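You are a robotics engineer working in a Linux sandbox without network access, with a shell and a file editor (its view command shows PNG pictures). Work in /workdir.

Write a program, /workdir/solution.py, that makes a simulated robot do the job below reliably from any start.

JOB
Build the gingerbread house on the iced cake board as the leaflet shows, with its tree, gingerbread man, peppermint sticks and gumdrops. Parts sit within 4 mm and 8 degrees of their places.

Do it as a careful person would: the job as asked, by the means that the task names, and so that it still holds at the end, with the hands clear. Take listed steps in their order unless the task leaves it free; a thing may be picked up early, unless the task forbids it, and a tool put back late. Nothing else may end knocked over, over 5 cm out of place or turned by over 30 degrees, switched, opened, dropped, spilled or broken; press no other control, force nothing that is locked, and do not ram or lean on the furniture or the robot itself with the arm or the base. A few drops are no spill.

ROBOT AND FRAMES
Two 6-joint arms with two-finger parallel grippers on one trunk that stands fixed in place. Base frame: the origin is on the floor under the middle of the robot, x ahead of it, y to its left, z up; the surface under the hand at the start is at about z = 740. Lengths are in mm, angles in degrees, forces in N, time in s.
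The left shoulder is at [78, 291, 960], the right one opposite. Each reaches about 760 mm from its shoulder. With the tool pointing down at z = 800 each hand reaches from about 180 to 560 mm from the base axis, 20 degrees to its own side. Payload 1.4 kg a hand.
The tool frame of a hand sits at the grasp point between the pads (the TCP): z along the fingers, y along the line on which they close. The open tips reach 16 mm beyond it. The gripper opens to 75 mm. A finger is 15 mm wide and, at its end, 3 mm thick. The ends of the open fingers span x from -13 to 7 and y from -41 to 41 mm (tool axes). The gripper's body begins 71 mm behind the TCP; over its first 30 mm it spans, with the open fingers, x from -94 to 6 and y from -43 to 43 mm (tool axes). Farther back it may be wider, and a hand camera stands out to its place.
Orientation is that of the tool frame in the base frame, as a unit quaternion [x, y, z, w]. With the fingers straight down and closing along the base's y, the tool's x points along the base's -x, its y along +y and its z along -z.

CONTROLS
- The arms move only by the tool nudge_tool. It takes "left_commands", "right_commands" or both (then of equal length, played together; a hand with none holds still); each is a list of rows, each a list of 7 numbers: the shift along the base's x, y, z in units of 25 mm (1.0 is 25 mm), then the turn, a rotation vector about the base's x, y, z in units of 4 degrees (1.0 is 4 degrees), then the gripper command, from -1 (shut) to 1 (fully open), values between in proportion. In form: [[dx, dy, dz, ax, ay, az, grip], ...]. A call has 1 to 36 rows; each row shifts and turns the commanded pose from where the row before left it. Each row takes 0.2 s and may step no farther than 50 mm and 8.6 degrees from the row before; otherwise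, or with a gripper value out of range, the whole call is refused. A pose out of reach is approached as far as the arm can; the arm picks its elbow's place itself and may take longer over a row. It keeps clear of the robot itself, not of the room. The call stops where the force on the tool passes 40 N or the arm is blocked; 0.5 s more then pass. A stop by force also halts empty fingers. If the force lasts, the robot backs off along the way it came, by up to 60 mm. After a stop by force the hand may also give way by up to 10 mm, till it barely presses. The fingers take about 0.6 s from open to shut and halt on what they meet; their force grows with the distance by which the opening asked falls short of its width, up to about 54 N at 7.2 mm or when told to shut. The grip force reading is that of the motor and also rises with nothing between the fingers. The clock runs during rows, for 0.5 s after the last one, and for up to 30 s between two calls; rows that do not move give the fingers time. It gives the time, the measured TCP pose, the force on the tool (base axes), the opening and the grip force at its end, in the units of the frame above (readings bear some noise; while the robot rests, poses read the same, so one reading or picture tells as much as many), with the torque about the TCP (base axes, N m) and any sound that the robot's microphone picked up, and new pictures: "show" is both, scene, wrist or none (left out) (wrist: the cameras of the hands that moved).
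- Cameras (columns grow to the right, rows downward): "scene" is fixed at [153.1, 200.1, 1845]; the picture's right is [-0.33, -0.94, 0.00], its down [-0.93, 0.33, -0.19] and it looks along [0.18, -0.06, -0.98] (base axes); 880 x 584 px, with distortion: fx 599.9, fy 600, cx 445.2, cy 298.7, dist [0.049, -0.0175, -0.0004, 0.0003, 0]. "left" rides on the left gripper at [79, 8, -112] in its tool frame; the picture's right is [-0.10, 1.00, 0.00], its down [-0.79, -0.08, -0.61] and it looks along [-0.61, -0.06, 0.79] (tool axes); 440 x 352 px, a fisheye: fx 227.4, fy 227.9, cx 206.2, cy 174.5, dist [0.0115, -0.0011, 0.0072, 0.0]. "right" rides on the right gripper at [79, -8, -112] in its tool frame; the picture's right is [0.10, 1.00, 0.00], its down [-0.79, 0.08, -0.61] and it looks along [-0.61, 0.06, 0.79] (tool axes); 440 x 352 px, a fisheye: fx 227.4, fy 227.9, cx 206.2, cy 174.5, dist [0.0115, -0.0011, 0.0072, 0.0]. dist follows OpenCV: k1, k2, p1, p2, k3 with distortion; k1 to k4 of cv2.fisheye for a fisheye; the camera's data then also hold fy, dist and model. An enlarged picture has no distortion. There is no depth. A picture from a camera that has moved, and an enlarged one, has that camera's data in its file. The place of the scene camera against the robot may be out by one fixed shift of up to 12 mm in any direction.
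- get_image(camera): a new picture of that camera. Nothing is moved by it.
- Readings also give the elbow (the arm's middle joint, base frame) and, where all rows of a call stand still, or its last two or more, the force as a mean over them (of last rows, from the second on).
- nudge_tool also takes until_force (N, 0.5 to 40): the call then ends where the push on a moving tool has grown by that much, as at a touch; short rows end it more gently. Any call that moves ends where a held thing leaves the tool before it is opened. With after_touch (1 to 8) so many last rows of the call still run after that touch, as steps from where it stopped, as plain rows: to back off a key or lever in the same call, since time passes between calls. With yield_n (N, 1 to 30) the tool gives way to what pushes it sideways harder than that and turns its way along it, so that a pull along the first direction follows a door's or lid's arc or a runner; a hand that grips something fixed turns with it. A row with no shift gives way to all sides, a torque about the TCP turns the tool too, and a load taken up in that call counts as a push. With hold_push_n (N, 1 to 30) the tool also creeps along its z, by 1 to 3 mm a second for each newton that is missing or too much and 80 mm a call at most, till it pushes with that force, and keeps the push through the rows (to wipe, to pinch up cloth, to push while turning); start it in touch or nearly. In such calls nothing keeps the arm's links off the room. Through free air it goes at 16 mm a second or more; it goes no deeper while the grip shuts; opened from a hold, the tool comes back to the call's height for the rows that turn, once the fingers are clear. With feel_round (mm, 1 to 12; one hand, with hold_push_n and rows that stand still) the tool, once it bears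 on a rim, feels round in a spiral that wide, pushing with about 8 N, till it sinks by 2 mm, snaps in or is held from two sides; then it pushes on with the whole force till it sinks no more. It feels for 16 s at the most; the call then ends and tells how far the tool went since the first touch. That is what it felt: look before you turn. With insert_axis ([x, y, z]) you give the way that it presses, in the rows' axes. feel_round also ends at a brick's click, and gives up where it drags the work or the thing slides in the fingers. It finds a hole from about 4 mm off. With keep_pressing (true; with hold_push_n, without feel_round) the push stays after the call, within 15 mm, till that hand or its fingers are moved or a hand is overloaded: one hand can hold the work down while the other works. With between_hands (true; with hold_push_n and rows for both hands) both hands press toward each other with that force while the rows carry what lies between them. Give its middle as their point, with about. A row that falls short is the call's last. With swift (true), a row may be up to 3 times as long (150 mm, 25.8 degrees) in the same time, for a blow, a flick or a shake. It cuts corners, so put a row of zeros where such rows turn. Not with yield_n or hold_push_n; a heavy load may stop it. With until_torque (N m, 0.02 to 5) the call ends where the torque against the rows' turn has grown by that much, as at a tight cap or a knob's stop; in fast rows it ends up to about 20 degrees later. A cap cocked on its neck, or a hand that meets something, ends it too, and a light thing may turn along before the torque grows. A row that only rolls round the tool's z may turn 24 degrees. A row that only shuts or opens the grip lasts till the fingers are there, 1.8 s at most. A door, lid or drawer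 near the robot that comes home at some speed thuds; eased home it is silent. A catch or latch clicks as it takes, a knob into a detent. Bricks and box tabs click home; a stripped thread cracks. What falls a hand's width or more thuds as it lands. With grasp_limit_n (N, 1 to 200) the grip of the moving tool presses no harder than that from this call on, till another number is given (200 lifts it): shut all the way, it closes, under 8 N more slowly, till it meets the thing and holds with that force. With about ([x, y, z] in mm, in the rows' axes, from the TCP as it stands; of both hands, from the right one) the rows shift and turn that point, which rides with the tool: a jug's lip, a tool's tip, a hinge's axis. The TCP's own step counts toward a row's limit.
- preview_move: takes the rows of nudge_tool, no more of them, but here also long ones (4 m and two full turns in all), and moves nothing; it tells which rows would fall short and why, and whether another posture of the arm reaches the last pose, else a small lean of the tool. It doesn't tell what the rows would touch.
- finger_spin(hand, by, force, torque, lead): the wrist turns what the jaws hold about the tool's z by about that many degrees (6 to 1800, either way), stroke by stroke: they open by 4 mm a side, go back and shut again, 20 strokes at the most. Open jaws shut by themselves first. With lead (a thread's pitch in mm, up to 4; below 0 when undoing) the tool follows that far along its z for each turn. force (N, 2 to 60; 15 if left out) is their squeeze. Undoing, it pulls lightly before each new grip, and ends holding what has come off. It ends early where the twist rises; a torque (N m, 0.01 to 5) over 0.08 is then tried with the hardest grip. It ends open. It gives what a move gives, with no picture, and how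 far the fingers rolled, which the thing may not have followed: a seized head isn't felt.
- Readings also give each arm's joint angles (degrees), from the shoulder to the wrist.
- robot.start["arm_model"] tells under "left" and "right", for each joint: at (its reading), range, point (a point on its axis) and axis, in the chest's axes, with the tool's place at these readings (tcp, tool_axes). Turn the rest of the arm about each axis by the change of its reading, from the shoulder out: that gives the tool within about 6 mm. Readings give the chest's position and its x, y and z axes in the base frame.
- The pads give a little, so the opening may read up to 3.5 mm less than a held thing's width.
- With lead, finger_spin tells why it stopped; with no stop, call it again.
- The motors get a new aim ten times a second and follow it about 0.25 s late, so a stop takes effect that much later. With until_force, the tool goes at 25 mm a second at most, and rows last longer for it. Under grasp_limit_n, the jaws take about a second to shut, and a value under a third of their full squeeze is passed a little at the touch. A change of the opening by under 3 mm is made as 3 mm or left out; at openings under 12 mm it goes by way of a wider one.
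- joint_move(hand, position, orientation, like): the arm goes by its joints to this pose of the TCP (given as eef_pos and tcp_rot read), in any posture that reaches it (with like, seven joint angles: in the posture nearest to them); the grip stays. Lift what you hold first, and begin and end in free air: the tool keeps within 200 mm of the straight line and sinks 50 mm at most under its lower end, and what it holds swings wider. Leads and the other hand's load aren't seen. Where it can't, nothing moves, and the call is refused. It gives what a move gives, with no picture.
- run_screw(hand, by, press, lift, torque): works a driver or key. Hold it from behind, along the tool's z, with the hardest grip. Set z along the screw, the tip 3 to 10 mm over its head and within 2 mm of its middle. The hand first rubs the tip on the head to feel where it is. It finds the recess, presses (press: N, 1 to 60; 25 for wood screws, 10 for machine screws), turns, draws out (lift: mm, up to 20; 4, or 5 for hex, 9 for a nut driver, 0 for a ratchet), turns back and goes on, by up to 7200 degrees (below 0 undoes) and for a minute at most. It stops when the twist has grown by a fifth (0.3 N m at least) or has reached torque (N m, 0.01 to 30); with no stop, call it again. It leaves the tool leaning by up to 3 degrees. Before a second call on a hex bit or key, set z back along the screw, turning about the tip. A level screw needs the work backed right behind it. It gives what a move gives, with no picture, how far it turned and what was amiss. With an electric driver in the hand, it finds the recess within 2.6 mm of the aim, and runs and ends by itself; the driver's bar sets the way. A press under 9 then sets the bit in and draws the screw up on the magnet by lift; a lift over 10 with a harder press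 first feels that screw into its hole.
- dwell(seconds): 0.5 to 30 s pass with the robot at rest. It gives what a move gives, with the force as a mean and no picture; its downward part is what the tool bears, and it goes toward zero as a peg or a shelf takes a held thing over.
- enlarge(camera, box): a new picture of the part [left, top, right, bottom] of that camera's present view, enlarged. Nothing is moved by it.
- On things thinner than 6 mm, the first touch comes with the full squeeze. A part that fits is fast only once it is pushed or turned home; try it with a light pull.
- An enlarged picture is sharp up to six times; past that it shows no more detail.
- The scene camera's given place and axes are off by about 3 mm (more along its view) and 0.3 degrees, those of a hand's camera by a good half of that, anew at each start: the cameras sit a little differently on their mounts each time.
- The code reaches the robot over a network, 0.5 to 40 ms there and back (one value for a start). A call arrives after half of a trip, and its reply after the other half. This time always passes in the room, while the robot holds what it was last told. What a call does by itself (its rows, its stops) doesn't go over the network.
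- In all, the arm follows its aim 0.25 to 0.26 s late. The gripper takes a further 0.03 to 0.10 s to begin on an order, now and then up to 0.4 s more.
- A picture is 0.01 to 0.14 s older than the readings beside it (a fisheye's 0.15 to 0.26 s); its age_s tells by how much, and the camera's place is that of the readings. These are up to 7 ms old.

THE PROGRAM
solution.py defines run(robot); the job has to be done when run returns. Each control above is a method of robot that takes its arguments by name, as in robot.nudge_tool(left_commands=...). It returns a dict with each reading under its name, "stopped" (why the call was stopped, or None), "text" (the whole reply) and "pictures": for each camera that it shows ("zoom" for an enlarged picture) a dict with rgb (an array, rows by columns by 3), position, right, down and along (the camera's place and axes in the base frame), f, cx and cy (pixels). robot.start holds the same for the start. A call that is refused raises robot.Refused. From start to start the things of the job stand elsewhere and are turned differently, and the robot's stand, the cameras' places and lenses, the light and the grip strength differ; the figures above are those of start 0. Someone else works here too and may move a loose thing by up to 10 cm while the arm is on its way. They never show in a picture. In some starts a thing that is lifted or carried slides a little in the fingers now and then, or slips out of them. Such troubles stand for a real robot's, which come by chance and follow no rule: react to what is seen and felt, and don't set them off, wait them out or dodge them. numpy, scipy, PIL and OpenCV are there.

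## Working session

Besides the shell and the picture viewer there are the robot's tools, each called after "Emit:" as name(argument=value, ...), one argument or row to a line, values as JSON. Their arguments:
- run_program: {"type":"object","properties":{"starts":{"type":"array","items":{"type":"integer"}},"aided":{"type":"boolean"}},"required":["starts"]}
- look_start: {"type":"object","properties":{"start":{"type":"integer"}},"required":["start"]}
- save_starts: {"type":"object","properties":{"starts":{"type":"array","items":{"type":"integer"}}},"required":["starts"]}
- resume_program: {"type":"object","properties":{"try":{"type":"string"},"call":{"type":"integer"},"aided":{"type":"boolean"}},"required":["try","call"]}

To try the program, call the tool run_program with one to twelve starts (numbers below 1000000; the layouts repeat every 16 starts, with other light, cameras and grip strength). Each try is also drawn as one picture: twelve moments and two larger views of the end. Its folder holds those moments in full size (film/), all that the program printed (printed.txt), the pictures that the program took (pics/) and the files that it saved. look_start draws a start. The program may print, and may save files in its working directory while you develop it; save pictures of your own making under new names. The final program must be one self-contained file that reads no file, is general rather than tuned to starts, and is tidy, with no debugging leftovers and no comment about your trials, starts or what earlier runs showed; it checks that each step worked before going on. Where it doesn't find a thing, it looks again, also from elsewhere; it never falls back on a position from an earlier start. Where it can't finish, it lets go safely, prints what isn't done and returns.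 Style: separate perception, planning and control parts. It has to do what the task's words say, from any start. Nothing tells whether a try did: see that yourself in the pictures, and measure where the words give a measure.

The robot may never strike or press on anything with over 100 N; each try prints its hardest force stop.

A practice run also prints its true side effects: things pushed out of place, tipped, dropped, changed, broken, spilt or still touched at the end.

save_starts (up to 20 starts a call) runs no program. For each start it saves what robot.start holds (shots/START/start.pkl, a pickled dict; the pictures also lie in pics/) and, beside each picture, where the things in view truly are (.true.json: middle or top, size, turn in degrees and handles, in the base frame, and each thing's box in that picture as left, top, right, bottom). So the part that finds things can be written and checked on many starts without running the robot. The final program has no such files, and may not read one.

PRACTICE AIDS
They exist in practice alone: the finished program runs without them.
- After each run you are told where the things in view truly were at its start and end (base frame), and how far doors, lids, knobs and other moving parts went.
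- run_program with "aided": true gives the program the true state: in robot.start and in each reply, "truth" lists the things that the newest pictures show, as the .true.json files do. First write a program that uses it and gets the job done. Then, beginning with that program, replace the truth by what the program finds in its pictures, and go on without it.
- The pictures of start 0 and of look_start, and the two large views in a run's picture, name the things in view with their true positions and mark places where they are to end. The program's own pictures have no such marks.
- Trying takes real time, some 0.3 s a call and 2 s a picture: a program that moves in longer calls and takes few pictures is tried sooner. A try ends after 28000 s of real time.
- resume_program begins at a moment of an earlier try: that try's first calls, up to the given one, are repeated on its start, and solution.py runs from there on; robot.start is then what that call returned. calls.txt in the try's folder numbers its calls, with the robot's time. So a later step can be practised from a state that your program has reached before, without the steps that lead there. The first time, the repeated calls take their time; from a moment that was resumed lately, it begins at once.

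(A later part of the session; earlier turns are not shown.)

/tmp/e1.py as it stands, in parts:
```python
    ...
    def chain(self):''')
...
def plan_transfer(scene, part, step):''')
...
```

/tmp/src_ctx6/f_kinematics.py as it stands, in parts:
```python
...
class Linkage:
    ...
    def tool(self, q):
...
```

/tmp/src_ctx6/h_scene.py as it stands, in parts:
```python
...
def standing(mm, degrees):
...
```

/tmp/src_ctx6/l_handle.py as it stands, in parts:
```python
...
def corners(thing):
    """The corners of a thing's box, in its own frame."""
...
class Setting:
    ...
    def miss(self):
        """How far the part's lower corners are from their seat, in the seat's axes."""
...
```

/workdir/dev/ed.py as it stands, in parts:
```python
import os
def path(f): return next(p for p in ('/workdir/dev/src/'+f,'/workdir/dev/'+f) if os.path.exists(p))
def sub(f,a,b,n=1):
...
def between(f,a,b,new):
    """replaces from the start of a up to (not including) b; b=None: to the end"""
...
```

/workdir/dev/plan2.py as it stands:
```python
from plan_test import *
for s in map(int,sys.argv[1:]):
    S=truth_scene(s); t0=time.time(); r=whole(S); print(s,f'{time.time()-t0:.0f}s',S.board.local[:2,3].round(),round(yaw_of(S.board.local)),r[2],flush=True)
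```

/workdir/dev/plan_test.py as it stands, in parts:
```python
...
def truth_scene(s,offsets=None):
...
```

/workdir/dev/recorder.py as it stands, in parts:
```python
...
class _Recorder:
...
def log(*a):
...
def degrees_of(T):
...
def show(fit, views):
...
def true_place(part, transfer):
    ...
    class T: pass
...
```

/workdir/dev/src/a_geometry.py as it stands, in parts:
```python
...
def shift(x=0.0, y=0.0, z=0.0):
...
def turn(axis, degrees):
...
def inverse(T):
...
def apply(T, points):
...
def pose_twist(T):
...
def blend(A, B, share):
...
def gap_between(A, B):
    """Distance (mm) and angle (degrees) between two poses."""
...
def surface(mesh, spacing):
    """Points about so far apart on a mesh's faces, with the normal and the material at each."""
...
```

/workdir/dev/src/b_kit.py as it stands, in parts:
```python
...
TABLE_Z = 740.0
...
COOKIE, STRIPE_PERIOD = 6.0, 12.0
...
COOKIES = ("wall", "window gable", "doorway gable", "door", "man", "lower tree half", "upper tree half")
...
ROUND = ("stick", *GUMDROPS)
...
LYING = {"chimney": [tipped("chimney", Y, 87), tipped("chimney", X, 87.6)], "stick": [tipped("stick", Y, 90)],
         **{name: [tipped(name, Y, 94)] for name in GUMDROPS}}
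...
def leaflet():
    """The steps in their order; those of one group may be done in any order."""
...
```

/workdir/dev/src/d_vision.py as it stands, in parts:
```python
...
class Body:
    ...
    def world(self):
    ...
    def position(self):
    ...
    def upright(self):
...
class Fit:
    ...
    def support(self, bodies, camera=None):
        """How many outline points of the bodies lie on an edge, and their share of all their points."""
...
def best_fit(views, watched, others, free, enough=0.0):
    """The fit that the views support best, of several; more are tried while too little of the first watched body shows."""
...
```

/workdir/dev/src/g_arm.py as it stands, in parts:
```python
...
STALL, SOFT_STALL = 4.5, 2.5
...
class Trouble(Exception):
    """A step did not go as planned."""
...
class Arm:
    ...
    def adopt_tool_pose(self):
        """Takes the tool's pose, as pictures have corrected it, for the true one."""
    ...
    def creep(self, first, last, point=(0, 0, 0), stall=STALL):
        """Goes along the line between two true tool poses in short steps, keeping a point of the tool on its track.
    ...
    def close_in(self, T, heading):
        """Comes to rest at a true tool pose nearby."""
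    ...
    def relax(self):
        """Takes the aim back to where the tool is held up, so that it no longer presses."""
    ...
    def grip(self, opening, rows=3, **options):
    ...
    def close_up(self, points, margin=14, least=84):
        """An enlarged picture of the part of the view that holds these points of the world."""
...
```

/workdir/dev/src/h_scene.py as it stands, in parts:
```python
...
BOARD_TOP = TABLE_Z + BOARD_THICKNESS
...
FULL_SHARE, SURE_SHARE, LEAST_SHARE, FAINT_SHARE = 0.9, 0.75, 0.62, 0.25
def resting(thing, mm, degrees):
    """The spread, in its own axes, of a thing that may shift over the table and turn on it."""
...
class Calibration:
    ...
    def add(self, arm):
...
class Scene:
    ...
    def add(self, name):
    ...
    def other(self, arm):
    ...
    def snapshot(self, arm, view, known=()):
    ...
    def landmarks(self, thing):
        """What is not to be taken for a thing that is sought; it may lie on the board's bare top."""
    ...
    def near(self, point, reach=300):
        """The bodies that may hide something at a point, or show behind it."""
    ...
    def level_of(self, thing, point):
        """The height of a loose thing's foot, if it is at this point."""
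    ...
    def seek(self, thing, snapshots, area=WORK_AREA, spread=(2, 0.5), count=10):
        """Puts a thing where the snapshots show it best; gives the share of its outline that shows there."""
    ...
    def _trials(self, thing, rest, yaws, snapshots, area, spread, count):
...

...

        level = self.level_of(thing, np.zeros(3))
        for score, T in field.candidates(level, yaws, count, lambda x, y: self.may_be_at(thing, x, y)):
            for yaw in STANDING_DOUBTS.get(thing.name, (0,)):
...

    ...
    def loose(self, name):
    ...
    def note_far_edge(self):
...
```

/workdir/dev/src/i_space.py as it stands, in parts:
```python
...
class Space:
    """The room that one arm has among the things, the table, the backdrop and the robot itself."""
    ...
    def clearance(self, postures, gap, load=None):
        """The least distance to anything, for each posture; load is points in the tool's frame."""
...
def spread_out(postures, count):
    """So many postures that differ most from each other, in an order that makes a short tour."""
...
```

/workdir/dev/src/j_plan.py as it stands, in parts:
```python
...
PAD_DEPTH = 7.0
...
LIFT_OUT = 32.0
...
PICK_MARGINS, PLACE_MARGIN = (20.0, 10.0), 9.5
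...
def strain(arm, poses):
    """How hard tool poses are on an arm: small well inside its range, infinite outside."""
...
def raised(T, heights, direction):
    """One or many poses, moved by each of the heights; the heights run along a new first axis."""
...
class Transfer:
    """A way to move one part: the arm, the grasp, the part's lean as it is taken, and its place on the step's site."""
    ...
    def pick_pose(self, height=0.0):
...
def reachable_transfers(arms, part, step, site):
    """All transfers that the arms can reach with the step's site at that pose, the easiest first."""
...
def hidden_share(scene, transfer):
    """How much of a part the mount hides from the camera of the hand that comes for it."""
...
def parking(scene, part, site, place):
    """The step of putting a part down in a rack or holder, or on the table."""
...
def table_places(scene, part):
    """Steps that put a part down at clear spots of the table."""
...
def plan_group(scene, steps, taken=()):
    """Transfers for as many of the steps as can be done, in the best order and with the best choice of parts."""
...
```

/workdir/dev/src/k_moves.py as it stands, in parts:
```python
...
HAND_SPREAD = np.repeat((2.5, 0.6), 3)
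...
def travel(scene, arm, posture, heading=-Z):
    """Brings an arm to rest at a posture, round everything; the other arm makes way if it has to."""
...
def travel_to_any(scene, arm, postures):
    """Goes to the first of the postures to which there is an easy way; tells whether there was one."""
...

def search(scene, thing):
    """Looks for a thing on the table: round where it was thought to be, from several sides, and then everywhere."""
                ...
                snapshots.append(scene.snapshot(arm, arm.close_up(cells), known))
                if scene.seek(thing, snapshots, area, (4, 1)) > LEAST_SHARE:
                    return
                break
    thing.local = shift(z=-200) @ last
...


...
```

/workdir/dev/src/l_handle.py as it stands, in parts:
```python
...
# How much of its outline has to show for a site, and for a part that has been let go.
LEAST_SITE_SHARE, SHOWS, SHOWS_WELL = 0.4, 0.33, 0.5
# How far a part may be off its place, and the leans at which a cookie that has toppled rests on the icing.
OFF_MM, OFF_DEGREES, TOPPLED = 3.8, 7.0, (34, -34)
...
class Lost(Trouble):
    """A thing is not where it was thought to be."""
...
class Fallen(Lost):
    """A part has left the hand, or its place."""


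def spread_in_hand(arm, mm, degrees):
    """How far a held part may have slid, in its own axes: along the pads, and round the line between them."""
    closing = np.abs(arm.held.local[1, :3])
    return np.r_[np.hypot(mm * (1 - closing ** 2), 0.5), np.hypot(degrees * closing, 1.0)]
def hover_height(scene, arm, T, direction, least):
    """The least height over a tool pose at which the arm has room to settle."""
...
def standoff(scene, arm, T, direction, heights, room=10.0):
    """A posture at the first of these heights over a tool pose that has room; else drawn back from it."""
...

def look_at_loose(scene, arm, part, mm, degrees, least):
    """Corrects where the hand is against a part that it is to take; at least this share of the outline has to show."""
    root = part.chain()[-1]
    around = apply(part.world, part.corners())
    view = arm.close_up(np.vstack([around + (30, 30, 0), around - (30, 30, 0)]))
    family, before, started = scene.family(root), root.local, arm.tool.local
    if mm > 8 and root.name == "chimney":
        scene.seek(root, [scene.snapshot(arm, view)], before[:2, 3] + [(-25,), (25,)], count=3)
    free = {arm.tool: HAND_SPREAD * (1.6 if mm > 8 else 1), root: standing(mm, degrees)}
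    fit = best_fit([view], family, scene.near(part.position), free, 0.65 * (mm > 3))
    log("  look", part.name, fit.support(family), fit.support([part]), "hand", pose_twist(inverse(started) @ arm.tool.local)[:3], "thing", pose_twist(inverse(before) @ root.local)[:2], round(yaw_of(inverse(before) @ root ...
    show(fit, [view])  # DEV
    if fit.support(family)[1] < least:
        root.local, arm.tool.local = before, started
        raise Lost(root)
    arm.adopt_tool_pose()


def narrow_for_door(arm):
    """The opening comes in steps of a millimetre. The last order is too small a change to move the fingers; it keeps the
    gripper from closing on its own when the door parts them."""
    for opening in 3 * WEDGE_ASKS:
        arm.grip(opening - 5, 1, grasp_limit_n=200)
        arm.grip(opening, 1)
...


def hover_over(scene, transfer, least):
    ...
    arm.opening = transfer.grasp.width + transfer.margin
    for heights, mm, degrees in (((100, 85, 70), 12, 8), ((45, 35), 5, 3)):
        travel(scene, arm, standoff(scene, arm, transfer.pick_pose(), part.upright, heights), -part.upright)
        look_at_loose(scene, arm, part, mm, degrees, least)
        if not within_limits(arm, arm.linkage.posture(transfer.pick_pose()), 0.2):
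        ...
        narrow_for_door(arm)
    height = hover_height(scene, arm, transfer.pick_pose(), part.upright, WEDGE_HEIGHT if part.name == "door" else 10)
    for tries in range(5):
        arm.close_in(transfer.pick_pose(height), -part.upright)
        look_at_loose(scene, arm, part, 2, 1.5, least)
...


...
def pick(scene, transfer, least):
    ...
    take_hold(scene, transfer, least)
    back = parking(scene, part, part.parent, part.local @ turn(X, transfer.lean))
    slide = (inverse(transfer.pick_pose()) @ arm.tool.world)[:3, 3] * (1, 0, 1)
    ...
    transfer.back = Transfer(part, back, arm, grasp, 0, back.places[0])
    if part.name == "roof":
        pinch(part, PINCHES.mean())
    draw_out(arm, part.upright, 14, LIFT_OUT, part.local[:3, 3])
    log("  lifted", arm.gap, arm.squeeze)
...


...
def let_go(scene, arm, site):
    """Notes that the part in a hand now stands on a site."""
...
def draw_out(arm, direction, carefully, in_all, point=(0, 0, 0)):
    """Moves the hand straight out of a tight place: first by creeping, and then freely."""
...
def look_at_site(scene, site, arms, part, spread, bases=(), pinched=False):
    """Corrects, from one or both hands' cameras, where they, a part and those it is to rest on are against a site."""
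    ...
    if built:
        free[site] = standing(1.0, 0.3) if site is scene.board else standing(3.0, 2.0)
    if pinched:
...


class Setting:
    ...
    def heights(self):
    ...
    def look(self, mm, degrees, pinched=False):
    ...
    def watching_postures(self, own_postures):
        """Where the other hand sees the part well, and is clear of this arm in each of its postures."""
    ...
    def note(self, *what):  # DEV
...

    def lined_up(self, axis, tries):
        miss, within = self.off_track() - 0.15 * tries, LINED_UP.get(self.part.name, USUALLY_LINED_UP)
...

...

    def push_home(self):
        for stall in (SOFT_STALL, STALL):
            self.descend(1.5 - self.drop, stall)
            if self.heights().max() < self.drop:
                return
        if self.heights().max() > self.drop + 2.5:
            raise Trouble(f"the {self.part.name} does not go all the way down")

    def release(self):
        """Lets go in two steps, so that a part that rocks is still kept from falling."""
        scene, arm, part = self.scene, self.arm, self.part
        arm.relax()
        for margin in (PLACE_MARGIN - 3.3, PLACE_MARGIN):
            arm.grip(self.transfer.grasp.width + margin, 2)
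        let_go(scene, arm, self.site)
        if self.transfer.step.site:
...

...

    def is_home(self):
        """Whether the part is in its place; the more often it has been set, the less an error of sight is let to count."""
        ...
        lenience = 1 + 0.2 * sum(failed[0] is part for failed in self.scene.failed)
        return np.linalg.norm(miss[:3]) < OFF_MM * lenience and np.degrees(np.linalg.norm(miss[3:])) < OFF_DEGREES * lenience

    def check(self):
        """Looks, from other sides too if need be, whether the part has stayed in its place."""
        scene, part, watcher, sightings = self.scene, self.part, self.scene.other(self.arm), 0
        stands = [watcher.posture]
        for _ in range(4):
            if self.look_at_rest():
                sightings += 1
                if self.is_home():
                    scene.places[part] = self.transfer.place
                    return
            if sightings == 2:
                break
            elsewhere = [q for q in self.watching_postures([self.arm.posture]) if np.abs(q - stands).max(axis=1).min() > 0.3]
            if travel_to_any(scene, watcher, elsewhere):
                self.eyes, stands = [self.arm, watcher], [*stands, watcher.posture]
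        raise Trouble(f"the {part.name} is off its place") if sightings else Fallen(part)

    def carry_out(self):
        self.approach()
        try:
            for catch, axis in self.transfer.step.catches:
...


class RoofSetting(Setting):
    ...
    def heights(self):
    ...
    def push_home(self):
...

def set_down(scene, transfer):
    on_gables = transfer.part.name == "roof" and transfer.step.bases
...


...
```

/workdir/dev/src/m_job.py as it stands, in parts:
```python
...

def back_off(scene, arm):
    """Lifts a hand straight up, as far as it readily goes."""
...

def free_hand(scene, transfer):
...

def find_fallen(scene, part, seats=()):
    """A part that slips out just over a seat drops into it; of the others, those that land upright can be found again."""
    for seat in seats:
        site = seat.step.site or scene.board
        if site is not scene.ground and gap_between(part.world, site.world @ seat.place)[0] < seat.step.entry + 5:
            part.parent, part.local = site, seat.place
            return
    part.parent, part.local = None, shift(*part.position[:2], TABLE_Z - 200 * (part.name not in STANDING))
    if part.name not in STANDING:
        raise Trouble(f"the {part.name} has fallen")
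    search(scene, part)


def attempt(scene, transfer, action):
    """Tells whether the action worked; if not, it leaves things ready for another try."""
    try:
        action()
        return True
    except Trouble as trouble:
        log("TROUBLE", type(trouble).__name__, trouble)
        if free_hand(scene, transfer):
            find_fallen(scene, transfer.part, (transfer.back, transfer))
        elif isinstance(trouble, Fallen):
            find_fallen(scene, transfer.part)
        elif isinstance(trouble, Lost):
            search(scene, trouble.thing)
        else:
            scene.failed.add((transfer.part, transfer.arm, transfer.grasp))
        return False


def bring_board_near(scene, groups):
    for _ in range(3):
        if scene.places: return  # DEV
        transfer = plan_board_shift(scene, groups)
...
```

```bash
cd /workdir/dev; cat > /tmp/e2.py <<'EOF'
import sys; sys.path.insert(0,'/workdir/dev')
from ed import *
sub('h_scene.py','''        level = self.level_of(thing, np.zeros(3))
''','''        level = BOARD_TOP if thing is self.board else TABLE_Z
''')
sub('l_handle.py','''LEAST_SITE_SHARE, SHOWS, SHOWS_WELL = 0.4, 0.33, 0.5
''','''LEAST_SITE_SHARE, SHOWS, ROUND_SHOWS, SHOWS_WELL = 0.4, 0.52, 0.33, 0.7
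# How much more, or less, of the outline than usual has to show for a thing that is to be taken.
CLEARNESS = {"chimney": 1.4, **dict.fromkeys(ROUND, 0.75)}
''')
sub('l_handle.py','''    """A part has left the hand, or its place."""
''','''    """A part has left the hand, or its place."""


class Moved(Trouble):
    """A thing has been found too far from where it was thought to be for the plan to hold."""
''')
between('l_handle.py','def look_at_loose','def narrow_for_door','''def look_at_loose(scene, arm, part, mm, degrees, least):
    """Corrects where the hand is against a part that it is to take; at least this share of the outline has to show."""
    root, first_look = part.chain()[-1], mm > 8
    around = apply(part.world, part.corners())
    view = arm.close_up(np.vstack([around + (30, 30, 0), around - (30, 30, 0)]))
    family, before, started = scene.family(root), root.local, arm.tool.local
    if first_look and root.name == "chimney" and not root.lies:
        scene.seek(root, [scene.snapshot(arm, view)], before[:2, 3] + [(-25,), (25,)], count=3)
    free = {arm.tool: HAND_SPREAD * (1.6 if first_look else 1), root: resting(root, mm, degrees)}
    fit = best_fit([view], family, scene.near(part.position), free, 0.65 * (mm > 3))
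    log("  look", part.name, fit.support(family), fit.support([part]), "hand", pose_twist(inverse(started) @ arm.tool.local)[:3], "thing", pose_twist(inverse(before) @ root.local)[:3], round(gap_between(before, root.local)[1], 1))
    show(fit, [view])  # DEV
    if fit.support(family)[1] < least * CLEARNESS.get(root.name, 1):
        root.local, arm.tool.local = before, started
        raise Lost(root)
    if part.parent and part in scene.fallen and fit.support([part])[1] < 0.5 * least:
        raise Fallen(part)
    arm.adopt_tool_pose()
    if np.any(np.greater(gap_between(before, root.local), (25, 20))):
        raise Moved(f"the {root.name} has been moved")


''')
between('l_handle.py','    for heights, mm, degrees in (((100, 85, 70)','        look_at_loose(scene, arm, part, mm','''    for heights, mm, degrees in (((100, 85, 70), 12, 8), ((45, 35), 5, 3)):
        travel(scene, arm, standoff(scene, arm, transfer.pick_pose(), transfer.way_out, heights), -transfer.way_out)
''')
sub('l_handle.py','hover_height(scene, arm, transfer.pick_pose(), part.upright, WEDGE','hover_height(scene, arm, transfer.pick_pose(), transfer.way_out, WEDGE')
sub('l_handle.py','arm.close_in(transfer.pick_pose(height), -part.upright)','arm.close_in(transfer.pick_pose(height), -transfer.way_out)')
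between('l_handle.py','    back = parking(scene, part, part.parent','    if part.name == "roof":\n        pinch','''    if not part.lies:
        back = parking(scene, part, part.parent, part.local @ turn(X, transfer.lean))
        transfer.back = Transfer(part, back, arm, grasp, 0, back.places[0])
    slide, way = (inverse(transfer.pick_pose()) @ arm.tool.world)[:3, 3] * (1, 0, 1), transfer.way_out
    part.parent, part.local, arm.held = arm.tool, shift(*-slide) @ inverse(grasp.local), part
    scene.fallen.discard(part)
''')
sub('l_handle.py','draw_out(arm, part.upright, 14, LIFT_OUT','draw_out(arm, way, 14, LIFT_OUT')
sub('l_handle.py','free[site] = standing(1.0, 0.3) if site is scene.board else standing(3.0, 2.0)','free[site] = resting(site, 1.0, 0.3) if site is scene.board else resting(site, 3.0, 2.0)')
between('l_handle.py','    def release(self):','    def is_home(self):','''    def steady(self):
        """Keeps the loosened fingers evenly round a cookie that stands by itself, and sets it upright if it leans on one."""
        arm, part, pads = self.arm, self.part, PAD_DEPTH * Z
        for _ in range(3):
            look_at_site(self.scene, self.site, self.eyes, part, (0.7, 0.7, 0.3, 4, 0.5, 1))
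            _, aside, height = apply(inverse(self.place) @ arm.tool.world, pads)
            lean = pose_twist(inverse(self.transfer.place) @ part.local)[3]
            leans = abs(lean) > np.radians(2.5)
            log("  steady", aside, np.degrees(lean), "TRUE", true_place(part, self.transfer))
            if abs(aside) < 2.5 and not leans:
                return
            self.slide((np.clip(aside + lean * height, -2.5, 2.5) * leans - aside) * Y, pads, STALL)

    def release(self):
        """Lets go in two steps, so that a part that rocks is still kept from falling."""
        scene, arm, part, step, width = self.scene, self.arm, self.part, self.transfer.step, self.transfer.grasp.width
        arm.relax()
        arm.grip(width + PLACE_MARGIN - 3.3, 2)
        let_go(scene, arm, self.site)
        if width == COOKIE and not step.bases and not step.site:
            with suppress(Lost):
                self.steady()
        arm.grip(width + PLACE_MARGIN, 2)
        part.local = blend(part.local, self.transfer.place, 1 if step.site else 0.5)
        draw_out(arm, self.place[:3, 2], 24, 45, (0, 0, 10))

    def look_at_rest(self):
        """Finds the part that has been let go, in its place or leaning on the icing; gives the share of it that shows."""
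        part, place, found = self.part, self.transfer.place, []
        guesses = [part.local] + [place @ shift(z=2) @ turn(X, lean) for lean in TOPPLED if part.name in COOKIES]
        for part.local in guesses:
            with suppress(Lost):
                fit = look_at_site(self.scene, self.site, self.eyes, part, (2, 2, 1, 3, 3, 3))
                found.append((fit.support([part])[1], part.local))
                log("  SET", part.name, degrees_of(inverse(place) @ part.local), fit.support([part]), "TRUE", true_place(part, self.transfer))
                if found[-1][0] > SHOWS_WELL:
                    break
        share, part.local = max(found, key=lambda result: result[0], default=(0, guesses[0]))
        return share

''')
sub('l_handle.py','''    def lined_up(self, axis''','''    def slide(self, by, point, stall):
        """Moves the hand by a little, in the place's axes."""
        start = self.arm.tool.world
        self.arm.creep(start, shift(*(self.place[:3, :3] @ by)) @ start, point, stall)

    def lined_up(self, axis''')
between('l_handle.py','    def check(self):','    def carry_out','''    def check(self):
        """Looks, from other sides too if need be, whether the part has stayed in its place."""
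        scene, part, watcher, sightings = self.scene, self.part, self.scene.other(self.arm), []
        stands, expected = [watcher.posture], part.local
        for _ in range(4):
            share = self.look_at_rest()
            if share > (ROUND_SHOWS if part.name in ROUND else SHOWS):
                sightings.append((share, part.local))
                if self.is_home():
                    scene.places[part] = self.transfer.place
                    return
            _, part.local = max(sightings, key=lambda sighting: sighting[0], default=(0, expected))
            if len(sightings) == 2:
                break
            elsewhere = [q for q in self.watching_postures([self.arm.posture]) if np.abs(q - stands).max(axis=1).min() > 0.3]
            if travel_to_any(scene, watcher, elsewhere):
                self.eyes, stands = [self.arm, watcher], [*stands, watcher.posture]
        raise Trouble(f"the {part.name} is off its place") if sightings else Fallen(part)

''')
between('l_handle.py','''    def push_home(self):
        start = self.arm.tool.world''','def set_down','''    def push_home(self):
        """Presses the roof down; if it has drawn the gables aside on its way, it takes them back."""
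        self.slide(-(self.heights().mean() + 2) * Z, self.part.local[:3, 3], SOFT_STALL)
        self.look(1, 1.5)
        aside = (inverse(self.place) @ self.part.world)[1, 3]
        self.note("  pressed")  # DEV
        if abs(aside) > 1.3:
            self.slide(-aside * Y, self.part.local[:3, 3], SOFT_STALL)


''')
sub('l_handle.py','''        return np.linalg.norm(miss[:3]) < OFF_MM * lenience''','''        lenience *= 0.75 if part.name == "chimney" else 1
        return np.linalg.norm(miss[:3]) < OFF_MM * lenience''')
# ---- job
sub('m_job.py','''    arm.relax()
    arm.grip(max(transfer.grasp.width + transfer.margin, arm.gap))
    back_off(scene, arm)
''','''    opening = max(transfer.grasp.width + transfer.margin, arm.gap)
    for move in (arm.relax, lambda: arm.grip(opening), lambda: back_off(arm)):
        with suppress(Trouble):
            move()
''')
sub('m_job.py','def back_off(scene, arm):','def back_off(arm):')
between('m_job.py','def find_fallen','def bring_board_near','''def find_fallen(scene, part, seats=()):
    """A part that slips out just over a seat drops into it; else it is sought on the table and the board."""
    scene.fallen.add(part)
    for seat in filter(None, seats):
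        site = seat.step.site or scene.board
        if site is not scene.ground and gap_between(part.world, site.world @ seat.place)[0] < seat.step.entry + 5:
            part.parent, part.local = site, seat.place
            return
    part.parent, part.local = None, shift(*part.position[:2], TABLE_Z - 200)
    if part.name in COOKIES:
        raise Trouble(f"the {part.name} has fallen flat")
    search(scene, part)


def attempt(scene, transfer, action):
    """Tells whether the action worked; if not, it leaves things ready for another try."""
    try:
        action()
        return True
    except Trouble as trouble:
        log("TROUBLE", type(trouble).__name__, trouble)
        if free_hand(scene, transfer):
            find_fallen(scene, transfer.part, (transfer.back, transfer))
        elif isinstance(trouble, Fallen):
            find_fallen(scene, transfer.part)
        elif isinstance(trouble, Lost):
            search(scene, trouble.thing)
        elif not isinstance(trouble, Moved):
            scene.failed.add((transfer.part, transfer.arm, transfer.grasp))
        scene.note_far_edge()
        return False


''')
sub('k_moves.py','''def search(scene, thing):''','''def inspect(scene, part):
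    """Finds how a fallen part lies, from close by and from several sides; tells whether it shows."""
    points, normals, _ = surface(part.mesh, 8.0)
    points, normals, snapshots = apply(part.world, points), normals @ part.world[:3, :3].T, []
    for arm in scene.arms:
        postures = np.array(watching_postures(scene, arm, points, normals))
        for posture in spread_out(postures, 2) if len(postures) else ():
            if travel_to_any(scene, arm, [posture]):
                view = arm.close_up(np.vstack([points + (30, 30, 0), points - (30, 30, 0)]))
                snapshots.append(scene.snapshot(arm, view, scene.landmarks(part)))
    area = part.position[:2] + [(-25,), (25,)]
    if snapshots and scene.seek(part, snapshots, area, (3, 0.7), 4) < 0.5 * LEAST_SHARE:
        return False
    if part.name == "stick" and part.upright[:2] @ part.position[:2] > 0:
        part.local = part.local @ inverse(LYING["stick"][0]) @ turn(Z, 180) @ LYING["stick"][0]
    return True


def search(scene, thing):''')
sub('k_moves.py','''                if scene.seek(thing, snapshots, area, (4, 1)) > LEAST_SHARE:
                    return
''','''                share = scene.seek(thing, snapshots, area, (4, 1))
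                if share > 0.8 * LEAST_SHARE and inspect(scene, thing) if thing in scene.fallen else share > LEAST_SHARE:
                    return
''')
EOF
./py /tmp/e2.py; ./py lint.py; (./py plan2.py 0 1 2 3 4 5 6 7 > /tmp/p1.txt 2>&1 & ./py plan2.py 8 9 10 11 12 13 14 15 > /tmp/p2.txt 2>&1; wait); cat /tmp/p1.txt /tmp/p2.txt
```

```text
undefined []
unused []
long lines 
0 17s [421.  13.] 173 wal:l1.3/25 wal:l0.2/5 doo:l3.9/30 win:l1.2/25 doo:l0.5/15 roo:r0.3/0 roo:l8.4/55 low:l0.3/5 chi:r2.5/50 man:l0.7/20 upp:l1.6/0/l3 yel:r2.2/0 gre:r2.2/0 red:r2.4/0 sti:r1.0/25 sti:r2.4/40
1 18s [377.  40.] -180 wal:l0.6/10 wal:l0.5/0 doo:l4.2/30 win:l0.6/15 doo:l0.2/5 roo:r0.3/0 roo:l3.1/50 low:l0.2/5 chi:r2.6/50 man:l0.2/5 upp:l0.8/0 yel:r2.2/0 gre:r2.1/0 red:r3.9/20 sti:r1.8/40 sti:r2.2/45
2 23s [460.  23.] 4 wal:l0.2/0 wal:l0.3/10 doo:l3.0/5 win:l0.6/5/l3 doo:l0.6/15 roo:l3.2/45 roo:r0.4/0 low:l0.8/20 chi:r0.7/25 man:l0.5/20 upp:l3.2/40 yel:r4.9/35 gre:r3.2/20 red:r3.8/35 sti:r0.8/25 sti:r1.4/40
3 18s [440.  10.] 19 wal:l0.2/0 wal:l0.3/10 doo:l3.2/5 win:l0.2/5 doo:l0.7/20 roo:l2.0/35 roo:r0.4/0 low:l0.6/15 chi:r0.4/15 man:l0.7/20 upp:l3.2/40 yel:r4.6/30 gre:r3.2/20 red:r2.8/10 sti:r1.3/20 sti:r1.1/20
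4 38s [311.  23.] -1 wal:l0.4/10 wal:l7.0/15/l-9 doo:l2.7/0 win:l0.1/0 doo:l0.2/0 roo:r1.7/30 roo:r1.3/10 low:l0.1/0 chi:r0.3/10 man:l1.2/15 upp:l0.9/0 yel:r2.1/0 gre:r1.9/0 red:r1.9/0 sti:r0.1/0 sti:r0.0/0
5 28s [357.  11.] -95 wal:l0.3/5 wal:l1.7/0 doo:l2.8/0 win:l0.3/10 doo:l0.1/0 roo:r0.3/0 roo:l2.0/35 low:l0.6/15 chi:r1.6/40 man:l0.7/20 upp:l2.8/40 yel:r2.0/0 gre:r1.9/0 red:r4.3/30 sti:r0.5/10 sti:r0.3/0
6 19s [571.  59.] -87 wal:l1.8/35 wal:l1.0/25 doo:l3.3/5 win:NONE doo:l2.0/25 roo:r1.3/30 roo:l0.9/20 low:l5.2/50E chi:r3.5/60 man:l0.7/20 upp:l5.6/30ER yel:r2.4/0 gre:r2.8/15 red:r4.0/25 sti:r1.3/35 sti:r1.7/40
7 14s [498.  -6.] -86 wal:l1.2/30 wal:l0.5/15 doo:l2.9/5 win:l4.8/30 doo:l0.8/20 roo:r0.5/10 roo:l3.1/45 low:l5.0/50E chi:r2.5/50 man:l0.5/20 upp:l5.5/50/l6 yel:r2.0/0 gre:r4.3/40 red:r4.6/45 sti:r0.4/15 sti:r0.4/15
8 16s [475.  57.] -83 wal:l0.7/15 wal:l0.4/5 doo:l2.7/0 win:l1.9/30 doo:l0.3/10 roo:r0.6/10 roo:l1.7/30 low:l1.9/30 chi:r2.9/55 man:l0.5/20 upp:l3.0/40 yel:r2.0/0 gre:r5.0/45 red:r4.1/5 sti:r0.3/0 sti:r0.5/20
9 12s [415. -12.] -3 wal:l0.2/5 wal:l0.3/5 doo:l2.9/5 win:l0.1/5 doo:l0.4/15 roo:r2.6/45 roo:r0.4/0 low:l0.6/20 chi:r0.4/15 man:l0.6/20 upp:l2.8/40 yel:r2.6/0 gre:r2.1/0 red:r1.9/0 sti:r1.0/20 sti:r1.2/25
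10 21s [420. 118.] 89 wal:l0.2/5 wal:l0.4/0 doo:l4.0/30 win:l0.1/0 doo:l0.2/5 roo:l1.3/25 roo:r0.4/0 low:l0.2/5 chi:r2.2/45 man:l0.8/20 upp:l0.9/0 yel:l6.0/50 gre:l1.9/0 red:l2.0/0 sti:r2.5/45 sti:l1.9/45
11 39s [431.  10.] 92 wal:l0.6/15 wal:l0.2/5 doo:l4.1/30 win:l0.3/10 doo:l0.9/25 roo:l2.1/40 roo:r0.5/10 low:l0.2/5 chi:r0.3/10 man:l5.1/35 upp:l1.1/0 yel:l6.0/50 gre:r4.9/30 red:r5.6/30R sti:r2.5/25 sti:r1.2/25
12 15s [509. -12.] -88 wal:l1.5/30 wal:l0.7/20 doo:l2.9/5 win:l5.8/35 doo:l1.1/25 roo:r0.6/10 roo:l2.2/40 low:l5.4/50E chi:r1.5/35 man:l0.6/20 upp:l6.0/50/l3 yel:r2.0/0 gre:r1.9/0 red:r4.0/5 sti:r1.5/40 sti:r1.1/35
13 23s [425.  20.] 8 wal:l0.2/5 wal:l0.2/5 doo:l2.9/0 win:l0.2/0 doo:l0.4/10 roo:l2.9/50 roo:r0.4/0 low:l0.5/15 chi:r0.5/15 man:l0.6/20 upp:l3.1/40 yel:r4.4/25 gre:r3.6/5 red:r2.2/0 sti:r1.1/15 sti:r0.8/15
14 14s [479.  54.] -98 wal:l0.7/15 wal:l0.5/10 doo:l2.7/0 win:l4.1/50 doo:l0.3/5 roo:r0.5/5 roo:l2.3/40 low:l3.4/35 chi:r2.0/45 man:l0.3/5 upp:l2.8/40 yel:r2.0/0 gre:r1.9/0 red:r2.0/0 sti:r1.1/35 sti:r1.5/40
15 20s [464. -17.] -94 wal:l0.8/25 wal:l0.3/15 doo:l2.7/0 win:l4.5/35/l6 doo:l0.8/20 roo:r0.3/5 roo:r5.6/25R low:l4.4/40E chi:r1.1/30 man:l0.7/20 upp:l4.1/40 yel:r2.0/0 gre:r1.8/0 red:r3.9/5 sti:r1.0/30 sti:r1.5/40
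```

```bash
cd /workdir/dev; (PYTHONPATH=/workdir/dev/bak/src_ctx12:/workdir/dev OMP_NUM_THREADS=1 python plan2.py 0 4 11 15 > /tmp/p1.txt 2>&1 &) ; cat > /tmp/why.py <<'EOF'
from plan_test import *
import j_plan
S=truth_scene(int(sys.argv[1])); groups=leaflet(); name=sys.argv[2]
for steps in groups:
    plan=plan_group(S,steps)
    for t in plan:
        if t.step.name==name:
            a=t.arm; T=S.board.world@t.place; sp=Space(S,a,without=[t.part],other_postures=[])
            print(t.part.position.round(),a.hand,round(t.cost,1),'own',round(t.grasp.cost,1),'strain pick',strain(a,raised(t.pick_pose(),(0,32),t.way_out)).round(1),'place',strain(a,raised(T@t.grasp.local,(0,t.step.entry+14),T[:3,2])).round(1),'hidden',hidden_share(S,t))
            for poses,gap in ((raised(t.pick_pose(),(3,18,32),t.way_out),t.grasp.width+t.margin),(raised(T@t.grasp.local,(3,15,35),T[:3,2]),t.grasp.width+9.5)):
                print('  room',sp.clearance(a.linkage.posture(poses),gap).round(1),[f.min().round(1) for f in sp.found], sp.found[2].min(axis=0).round(1))
        t.part.parent=S.board; t.part.local=t.last.place
    if steps[0].name==name: break
EOF
./py /tmp/why.py 0 roof; ./py /tmp/why.py 4 wall; sleep 45; cat /tmp/p1.txt
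```

```text
[ 351. -426.  740.] right 0.3 own 0.0 strain pick [0. 0.] place [0. 0.] hidden 0.0
  room [10. 25. 39.] [np.float64(10.0), np.float64(57.0), np.float64(114.0), np.float64(173.7)] [461.8 114. ]
  room [17.8 29.6 49.4] [np.float64(17.8), np.float64(57.0), np.float64(114.0), np.float64(186.5)] [188.6 114. ]
[ 395. -206.  740.] left 8.4 own 3.5 strain pick [0.1 0.1] place [0.2 0.8] hidden 0.0
  room [ 1.  14.  25.8] [np.float64(1.0), np.float64(57.0), np.float64(114.0), np.float64(241.5)] [160.2 114. ]
  room [17.8 29.1 24.9] [np.float64(17.8), np.float64(24.9), np.float64(114.0), np.float64(149.6)] [396.3 114. ]
[238. 248. 748.] left 0.4 own 0.1 strain pick [0.2 0.2] place [0.1 0.1] hidden 0.0
  room [14.4 19.8 24.1] [np.float64(14.4), np.float64(32.6), np.float64(65.1), np.float64(96.0)] [358.   65.1]
  room [31.7 36.2 44.9] [np.float64(36.2), np.float64(31.7), np.float64(63.4), np.float64(137.9)] [175.1  63.4]
[186. 248. 748.] left 7.0 own 0.2 strain pick [2.1 2. ] place [0. 0.] hidden 0.0
  room [ 5.4  7.7 11.5] [np.float64(25.0), np.float64(5.4), np.float64(10.8), np.float64(47.7)] [331.2  10.8]
  room [26.6 38.6 57. ] [np.float64(26.6), np.float64(57.0), np.float64(114.0), np.float64(205.7)] [252.4 114. ]
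Traceback (most recent call last):
  File "/workdir/dev/plan2.py", line 1, in <module>
    from plan_test import *
  File "/workdir/dev/plan_test.py", line 1, in <module>
    from truth import *
  File "/workdir/dev/truth.py", line 1, in <module>
    from dbg import *
  File "/workdir/dev/dbg.py", line 2, in <module>
    from tools import *
  File "/workdir/dev/tools.py", line 1, in <module>
    import numpy as np, cv2, pickle, glob, json
ModuleNotFoundError: No module named 'cv2'
```

```bash
cd /workdir/dev; grep -n "sys.path" *.py | head; PYTHONPATH=/workdir/dev/bak/src_ctx12:/workdir/dev:$PYTHONPATH OMP_NUM_THREADS=1 python plan2.py 0 15 2>&1 | tail -3; grep -h "PLAN roof" /workdir/runs/03[68]_*/log.txt | cut -c1-120 | head -40
```

```text
board_fit.py:1:import sys; sys.path.insert(0,'/workdir/dev')
calib_fit.py:1:import sys; sys.path.insert(0,'/workdir/dev')
dbg.py:1:import sys; sys.path.insert(0,'/workdir/dev/src')
ev.py:2:sys.path.insert(0,'/workdir/dev')
fake.py:2:import sys; sys.path.insert(0,'/workdir/dev')
finger_fit.py:1:import sys; sys.path.insert(0,'/workdir/dev')
grips.py:2:sys.path.insert(0,'/workdir/dev')
replay.py:1:import sys; sys.path.insert(0,'/workdir/dev')
0 16s [421.  13.] 173 wal:l1.3/25 wal:l0.2/5 doo:l3.9/30 win:l1.2/25 doo:l0.5/15 roo:r0.3/0 roo:l8.4/55 low:l0.3/5 chi:r2.5/50 man:l0.7/20 upp:l1.6/0/l3 yel:r2.2/0 gre:r2.2/0 red:r2.4/0 sti:r1.0/25 sti:r2.4/40
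15 16s [464. -17.] -94 wal:l0.8/25 wal:l0.3/15 doo:l2.7/0 win:l4.5/35/l6 doo:l0.8/20 roo:r0.3/5 roo:r5.6/25R low:l4.4/40E chi:r1.1/30 man:l0.7/20 upp:l4.1/40 yel:r2.0/0 gre:r1.8/0 red:r3.9/5 sti:r1.0/30 sti:r1.5/40
[530 682s] PLAN roof right 0.20 0 20.00 [0.0 0.0 -1.0 -0.0 -0.0 23.0] 
[649 810s] PLAN roof left 3.20 0 20.00 [0.4 -0.7 -0.6 -2.7 4.6 20.5] 
[527 699s] PLAN roof left 1.80 0 20.00 [0.1 -0.6 -0.8 -1.0 3.9 21.7] 
[600 793s] PLAN roof right 0.30 0 20.00 [-0.0 -0.0 -1.0 0.0 0.0 23.0] 
[420 599s] PLAN roof right 1.60 0 20.00 [0.1 0.4 -0.9 -0.8 -2.9 22.3] 
[479 681s] PLAN roof right 0.80 0 20.00 [-0.0 -0.2 -1.0 0.3 1.2 22.9] 
[441 638s] PLAN roof right 0.30 0 20.00 [0.0 0.0 -1.0 -0.0 -0.0 23.0] 
[504 714s] PLAN roof left 1.90 0 20.00 [0.1 -0.6 -0.8 -1.0 3.9 21.7] 
[735 955s] PLAN roof left 2.00 0 20.00 [0.1 -0.6 -0.8 -1.0 3.9 21.7] 
[553 755s] PLAN roof right 1.00 0 20.00 [0.0 0.4 -0.9 -0.0 -3.0 22.3] 
[615 832s] PLAN roof left 0.70 0 20.00 [-0.0 -0.3 -1.0 0.0 1.8 22.8] 
[591 715s] PLAN roof right 0.50 0 20.00 [-0.0 -0.2 -1.0 0.0 1.2 22.9] 
[668 807s] PLAN roof left 2.90 0 20.00 [0.2 -0.7 -0.7 -1.3 4.8 20.9] 
[415 558s] PLAN roof left 1.30 0 20.00 [0.1 -0.4 -0.9 -0.8 2.9 22.3] 
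[476 635s] PLAN roof right 0.50 0 20.00 [0.0 0.0 -1.0 -0.0 -0.0 23.0] 
[485 652s] PLAN roof right 0.60 0 20.00 [0.0 0.0 -1.0 -0.0 -0.0 23.0] 
[543 720s] PLAN roof right 1.80 0 20.00 [0.1 -0.6 -0.8 -1.0 3.9 21.7] 
[669 857s] PLAN roof right 0.40 0 20.00 [0.0 0.0 -1.0 -0.0 -0.0 23.0] 
[728 877s] PLAN roof right 0.50 0 20.00 [0.0 0.1 -1.0 -0.0 -0.6 23.0] 
[822 984s] PLAN roof left 2.10 0 20.00 [-0.0 -0.6 -0.8 0.0 4.5 21.4] 
[554 701s] PLAN roof right 0.30 0 20.00 [0.0 0.0 -1.0 -0.0 -0.0 23.0] 
[637 800s] PLAN roof right 4.60 0 20.00 [0.4 -0.7 -0.6 -2.7 4.6 20.5] 
```

```bash
cd /workdir/runs; ls | tail -60 | tr '\n' ' '; for d in *_start0 *_start16 *_start32 *_0 *_16 *_32; do [ -f $d/log.txt ] && (echo $d; grep "PLAN roof" $d/log.txt | cut -c1-120); done 2>/dev/null | tail -20
```

```text
019_start33 019_start34 019_start35 019_start36 019_start41 019_start42 019_start45 020_start32 021_start32 022_start32 023_start32 024_start32 024_start45 025_start32 025_start33 025_start34 025_start35 025_start36 025_start41 025_start42 025_start45 026_start32 027_start32 028_start32 029_start32 029_start33 029_start34 029_start35 029_start36 029_start40 029_start41 029_start42 029_start45 029_start46 030_start41 031_start41 032_start41 033_start33 034_start33 035_start41 036_start41 037_start41 038_start49 038_start51 038_start52 038_start53 038_start54 038_start55 038_start58 038_start59 038_start60 038_start63 039_start55 040_start33 041_start33 042_start33 043_start55 044_start55 045_start55 046_start52 013_start0
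014_start0
[250 478s] PLAN roof right 0.20 0 [0.0 0.0 -1.0 -0.0 0.0 23.0]
[292 549s] PLAN roof right 3.30 0 [0.5 0.5 -0.6 -3.8 -3.8 20.5]
012_start16
019_start32
020_start32
021_start32
022_start32
023_start32
024_start32
025_start32
026_start32
027_start32
028_start32
029_start32
[417 562s] PLAN roof right 0.20 0 [0.0 0.0 -1.0 -0.0 0.0 23.0]
```

```bash
cd /workdir/dev; cat > /tmp/why2.py <<'EOF'
from plan_test import *
S=truth_scene(0); groups=leaflet()
for steps in groups[:4]:
    for t in plan_group(S,steps): t.part.parent=S.board; t.part.local=t.last.place
for part in S.loose('roof'):
  for step in groups[4]:
    t=plan_transfer(S,part,step); print(part.position.round(),step.places[0][:3,3].round(),t and (t.arm.hand,round(t.cost,1)))
    r=reachable_transfers(S.arms,part,step,S.board.world); print('   ',[(x.arm.hand[0],round(x.cost,1),round(np.degrees(np.arccos(-x.grasp.local[2,2])))) for x in r[:14]])
  print([s.places[0][:2,3] for s in table_places(S,part)])
EOF
./py /tmp/why2.py
```

```text
[ 351. -426.  740.] [ 5. 22. 81.] ('right', np.float64(0.3))
    [('r', np.float64(0.1), 0), ('r', np.float64(0.1), 5), ('r', np.float64(0.1), 5), ('r', np.float64(0.2), 10), ('r', np.float64(0.2), 10), ('r', np.float64(0.2), 0), ('r', np.float64(0.2), 0), ('r', np.float64(0.2), 5), ('r', np.float64(0.2), 5), ('r', np.float64(0.2), 5), ('r', np.float64(0.2), 5), ('r', np.float64(0.3), 15), ('r', np.float64(0.3), 15), ('r', np.float64(0.3), 10)]
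[ 351. -426.  740.] [-62.  22.  81.] ('right', np.float64(10.9))
    [('r', np.float64(3.1), 55), ('r', np.float64(3.4), 50), ('r', np.float64(3.5), 60), ('r', np.float64(3.8), 50), ('r', np.float64(4.0), 55), ('r', np.float64(4.2), 50), ('r', np.float64(4.4), 60), ('r', np.float64(4.6), 55), ('r', np.float64(4.8), 55), ('r', np.float64(4.8), 45), ('r', np.float64(4.8), 50), ('r', np.float64(5.2), 60), ('r', np.float64(5.4), 60), ('r', np.float64(5.6), 45)]
[]
[ 395. -206.  740.] [ 5. 22. 81.] ('right', np.float64(0.3))
    [('r', np.float64(0.1), 0), ('r', np.float64(0.1), 5), ('r', np.float64(0.1), 5), ('r', np.float64(0.2), 10), ('r', np.float64(0.2), 10), ('r', np.float64(0.2), 0), ('r', np.float64(0.2), 5), ('r', np.float64(0.2), 5), ('r', np.float64(0.3), 0), ('r', np.float64(0.3), 0), ('r', np.float64(0.3), 15), ('r', np.float64(0.3), 5), ('r', np.float64(0.3), 5), ('r', np.float64(0.3), 10)]
[ 395. -206.  740.] [-62.  22.  81.] ('left', np.float64(8.4))
    [('r', np.float64(3.1), 55), ('r', np.float64(3.1), 50), ('r', np.float64(3.4), 55), ('r', np.float64(3.4), 60), ('r', np.float64(3.7), 50), ('r', np.float64(3.7), 50), ('r', np.float64(4.0), 45), ('r', np.float64(4.1), 55), ('l', np.float64(4.2), 60), ('l', np.float64(4.4), 55), ('r', np.float64(4.4), 50), ('r', np.float64(4.6), 60), ('l', np.float64(4.7), 60), ('l', np.float64(4.7), 55)]
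[]
```

```bash
cd /workdir/dev; cat >> /tmp/why2.py <<'EOF'
print('---')
part=S.loose('roof')[1]; step=groups[4][1]
for t in reachable_transfers(S.arms,part,step,S.board.world)[:24]:
    a=t.arm; T=S.board.world@t.place; sp=Space(S,a,without=[t.part],other_postures=[]); o=[]
    for poses,gap in ((raised(t.pick_pose(),(3,18,32),t.way_out),t.grasp.width+20),(raised(T@t.grasp.local,(3,15,35),T[:3,2]),t.grasp.width+9.5)):
        sp.clearance(a.linkage.posture(poses),gap); o.append([int(f.min()) for f in sp.found])
    print(a.hand,round(t.cost,1),t.pick_pose()[:3,2].round(2),t.pick_pose()[:3,0].round(2),(T@t.grasp.local)[:3,2].round(2),o)
EOF
./py /tmp/why2.py | sed -n '/---/,$p'
```

```text
---
right 3.1 [ 0.2   0.79 -0.57] [-0.14 -0.56 -0.82] [-0.09  0.81 -0.58] [[-7, 57, 114, 194], [16, -25, 114, 194]]
right 3.1 [ 0.37  0.67 -0.64] [-0.31 -0.56 -0.77] [-0.01  0.67 -0.74] [[8, 57, 114, 177], [16, -22, 114, 168]]
right 3.4 [ 0.4   0.72 -0.57] [-0.28 -0.5  -0.82] [ 0.06  0.71 -0.7 ] [[1, 57, 114, 173], [17, -19, 114, 202]]
right 3.4 [ 0.21  0.84 -0.5 ] [-0.12 -0.49 -0.87] [-0.03  0.85 -0.53] [[-19, 57, 114, 195], [16, -22, 114, 221]]
right 3.7 [ 0.53  0.55 -0.64] [-0.45 -0.46 -0.77] [ 0.1   0.53 -0.84] [[8, 57, 114, 158], [17, -17, 114, 167]]
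right 3.7 [ 0.19  0.74 -0.64] [-0.16 -0.62 -0.77] [-0.15  0.76 -0.63] [[5, 57, 114, 194], [16, -31, 114, 141]]
right 4.0 [ 0.49  0.51 -0.71] [-0.49 -0.51 -0.71] [ 0.02  0.5  -0.87] [[8, 57, 114, 166], [17, -21, 114, 120]]
right 4.1 [ 0.57  0.59 -0.57] [-0.4  -0.41 -0.82] [ 0.18  0.56 -0.81] [[1, 57, 114, 150], [17, -11, 114, 199]]
left 4.2 [ 0.62 -0.6  -0.5 ] [-0.36  0.35 -0.87] [ 0.1  -0.63 -0.77] [[-12, 57, 107, 240], [17, 34, 114, 193]]
left 4.4 [ 0.59 -0.57 -0.57] [-0.41  0.4  -0.82] [ 0.03 -0.59 -0.81] [[1, 57, 114, 241], [17, 24, 114, 149]]
right 4.4 [ 0.66  0.39 -0.64] [-0.55 -0.33 -0.77] [ 0.18  0.36 -0.91] [[8, 57, 114, 143], [19, -12, 114, 160]]
right 4.6 [ 0.6   0.62 -0.5 ] [-0.35 -0.36 -0.87] [ 0.25  0.59 -0.77] [[-12, 57, 81, 144], [17, -5, 114, 225]]
left 4.7 [ 0.76 -0.42 -0.5 ] [-0.44  0.24 -0.87] [ 0.23 -0.46 -0.85] [[-12, 57, 86, 242], [19, 27, 114, 191]]
left 4.7 [ 0.72 -0.4  -0.57] [-0.5   0.28 -0.82] [ 0.16 -0.43 -0.89] [[1, 57, 114, 242], [19, 18, 114, 151]]
right 4.8 [-0.02  0.87 -0.5 ] [ 0.01 -0.5  -0.87] [-0.2  0.9 -0.4] [[-12, 57, 114, 203], [17, -40, 114, 187]]
right 4.9 [ 0.7   0.42 -0.57] [-0.49 -0.3  -0.82] [ 0.26  0.38 -0.89] [[1, 57, 74, 133], [19, -4, 114, 193]]
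right 5.0 [ 0.61  0.36 -0.71] [-0.61 -0.36 -0.71] [ 0.09  0.34 -0.93] [[8, 57, 114, 154], [19, -18, 114, 109]]
left 5.3 [ 0.84 -0.21 -0.5 ] [-0.49  0.12 -0.87] [ 0.32 -0.27 -0.91] [[-12, 57, 76, 242], [21, 20, 114, 182]]
right 5.3 [ 0.74  0.21 -0.64] [-0.62 -0.18 -0.77] [ 0.21  0.17 -0.96] [[8, 57, 97, 138], [21, -6, 114, 145]]
right 5.5 [ 0.79  0.23 -0.57] [-0.55 -0.16 -0.82] [ 0.3   0.18 -0.94] [[1, 55, 55, 127], [21, 0, 114, 181]]
right 5.5 [ 0.74  0.45 -0.5 ] [-0.43 -0.26 -0.87] [ 0.34  0.39 -0.85] [[-12, 44, 33, 124], [19, 0, 114, 220]]
left 5.7 [ 0.79 -0.2  -0.57] [-0.56  0.14 -0.82] [ 0.25 -0.24 -0.94] [[1, 57, 106, 239], [21, 12, 114, 135]]
right 6.1 [ 0.83  0.24 -0.5 ] [-0.48 -0.14 -0.87] [ 0.38  0.18 -0.91] [[-12, 34, 12, 116], [21, 6, 114, 210]]
right 6.4 [ 0.87  0.02 -0.5 ] [-0.5  -0.01 -0.87] [ 0.38 -0.05 -0.93] [[-12, 35, 15, 123], [23, 13, 114, 190]]
```

View /workdir/start0/pics/000_scene.png

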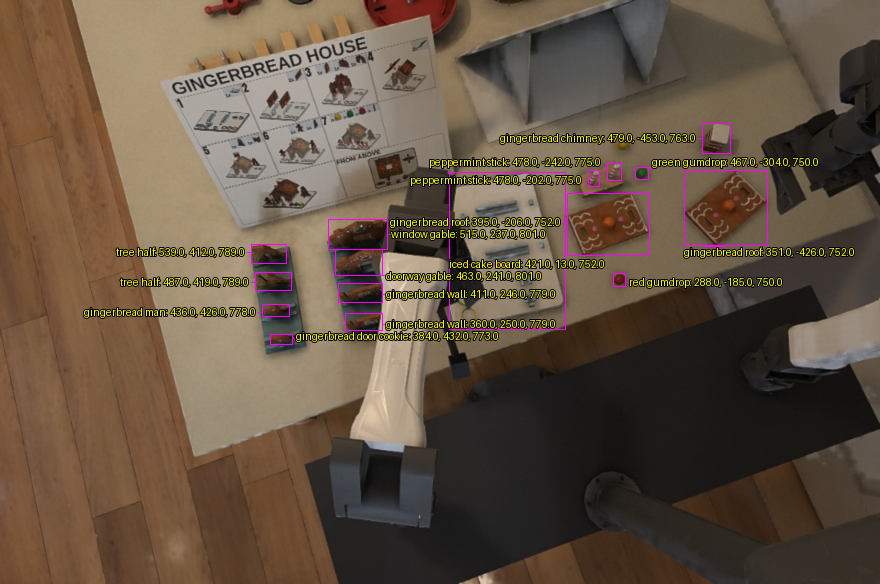

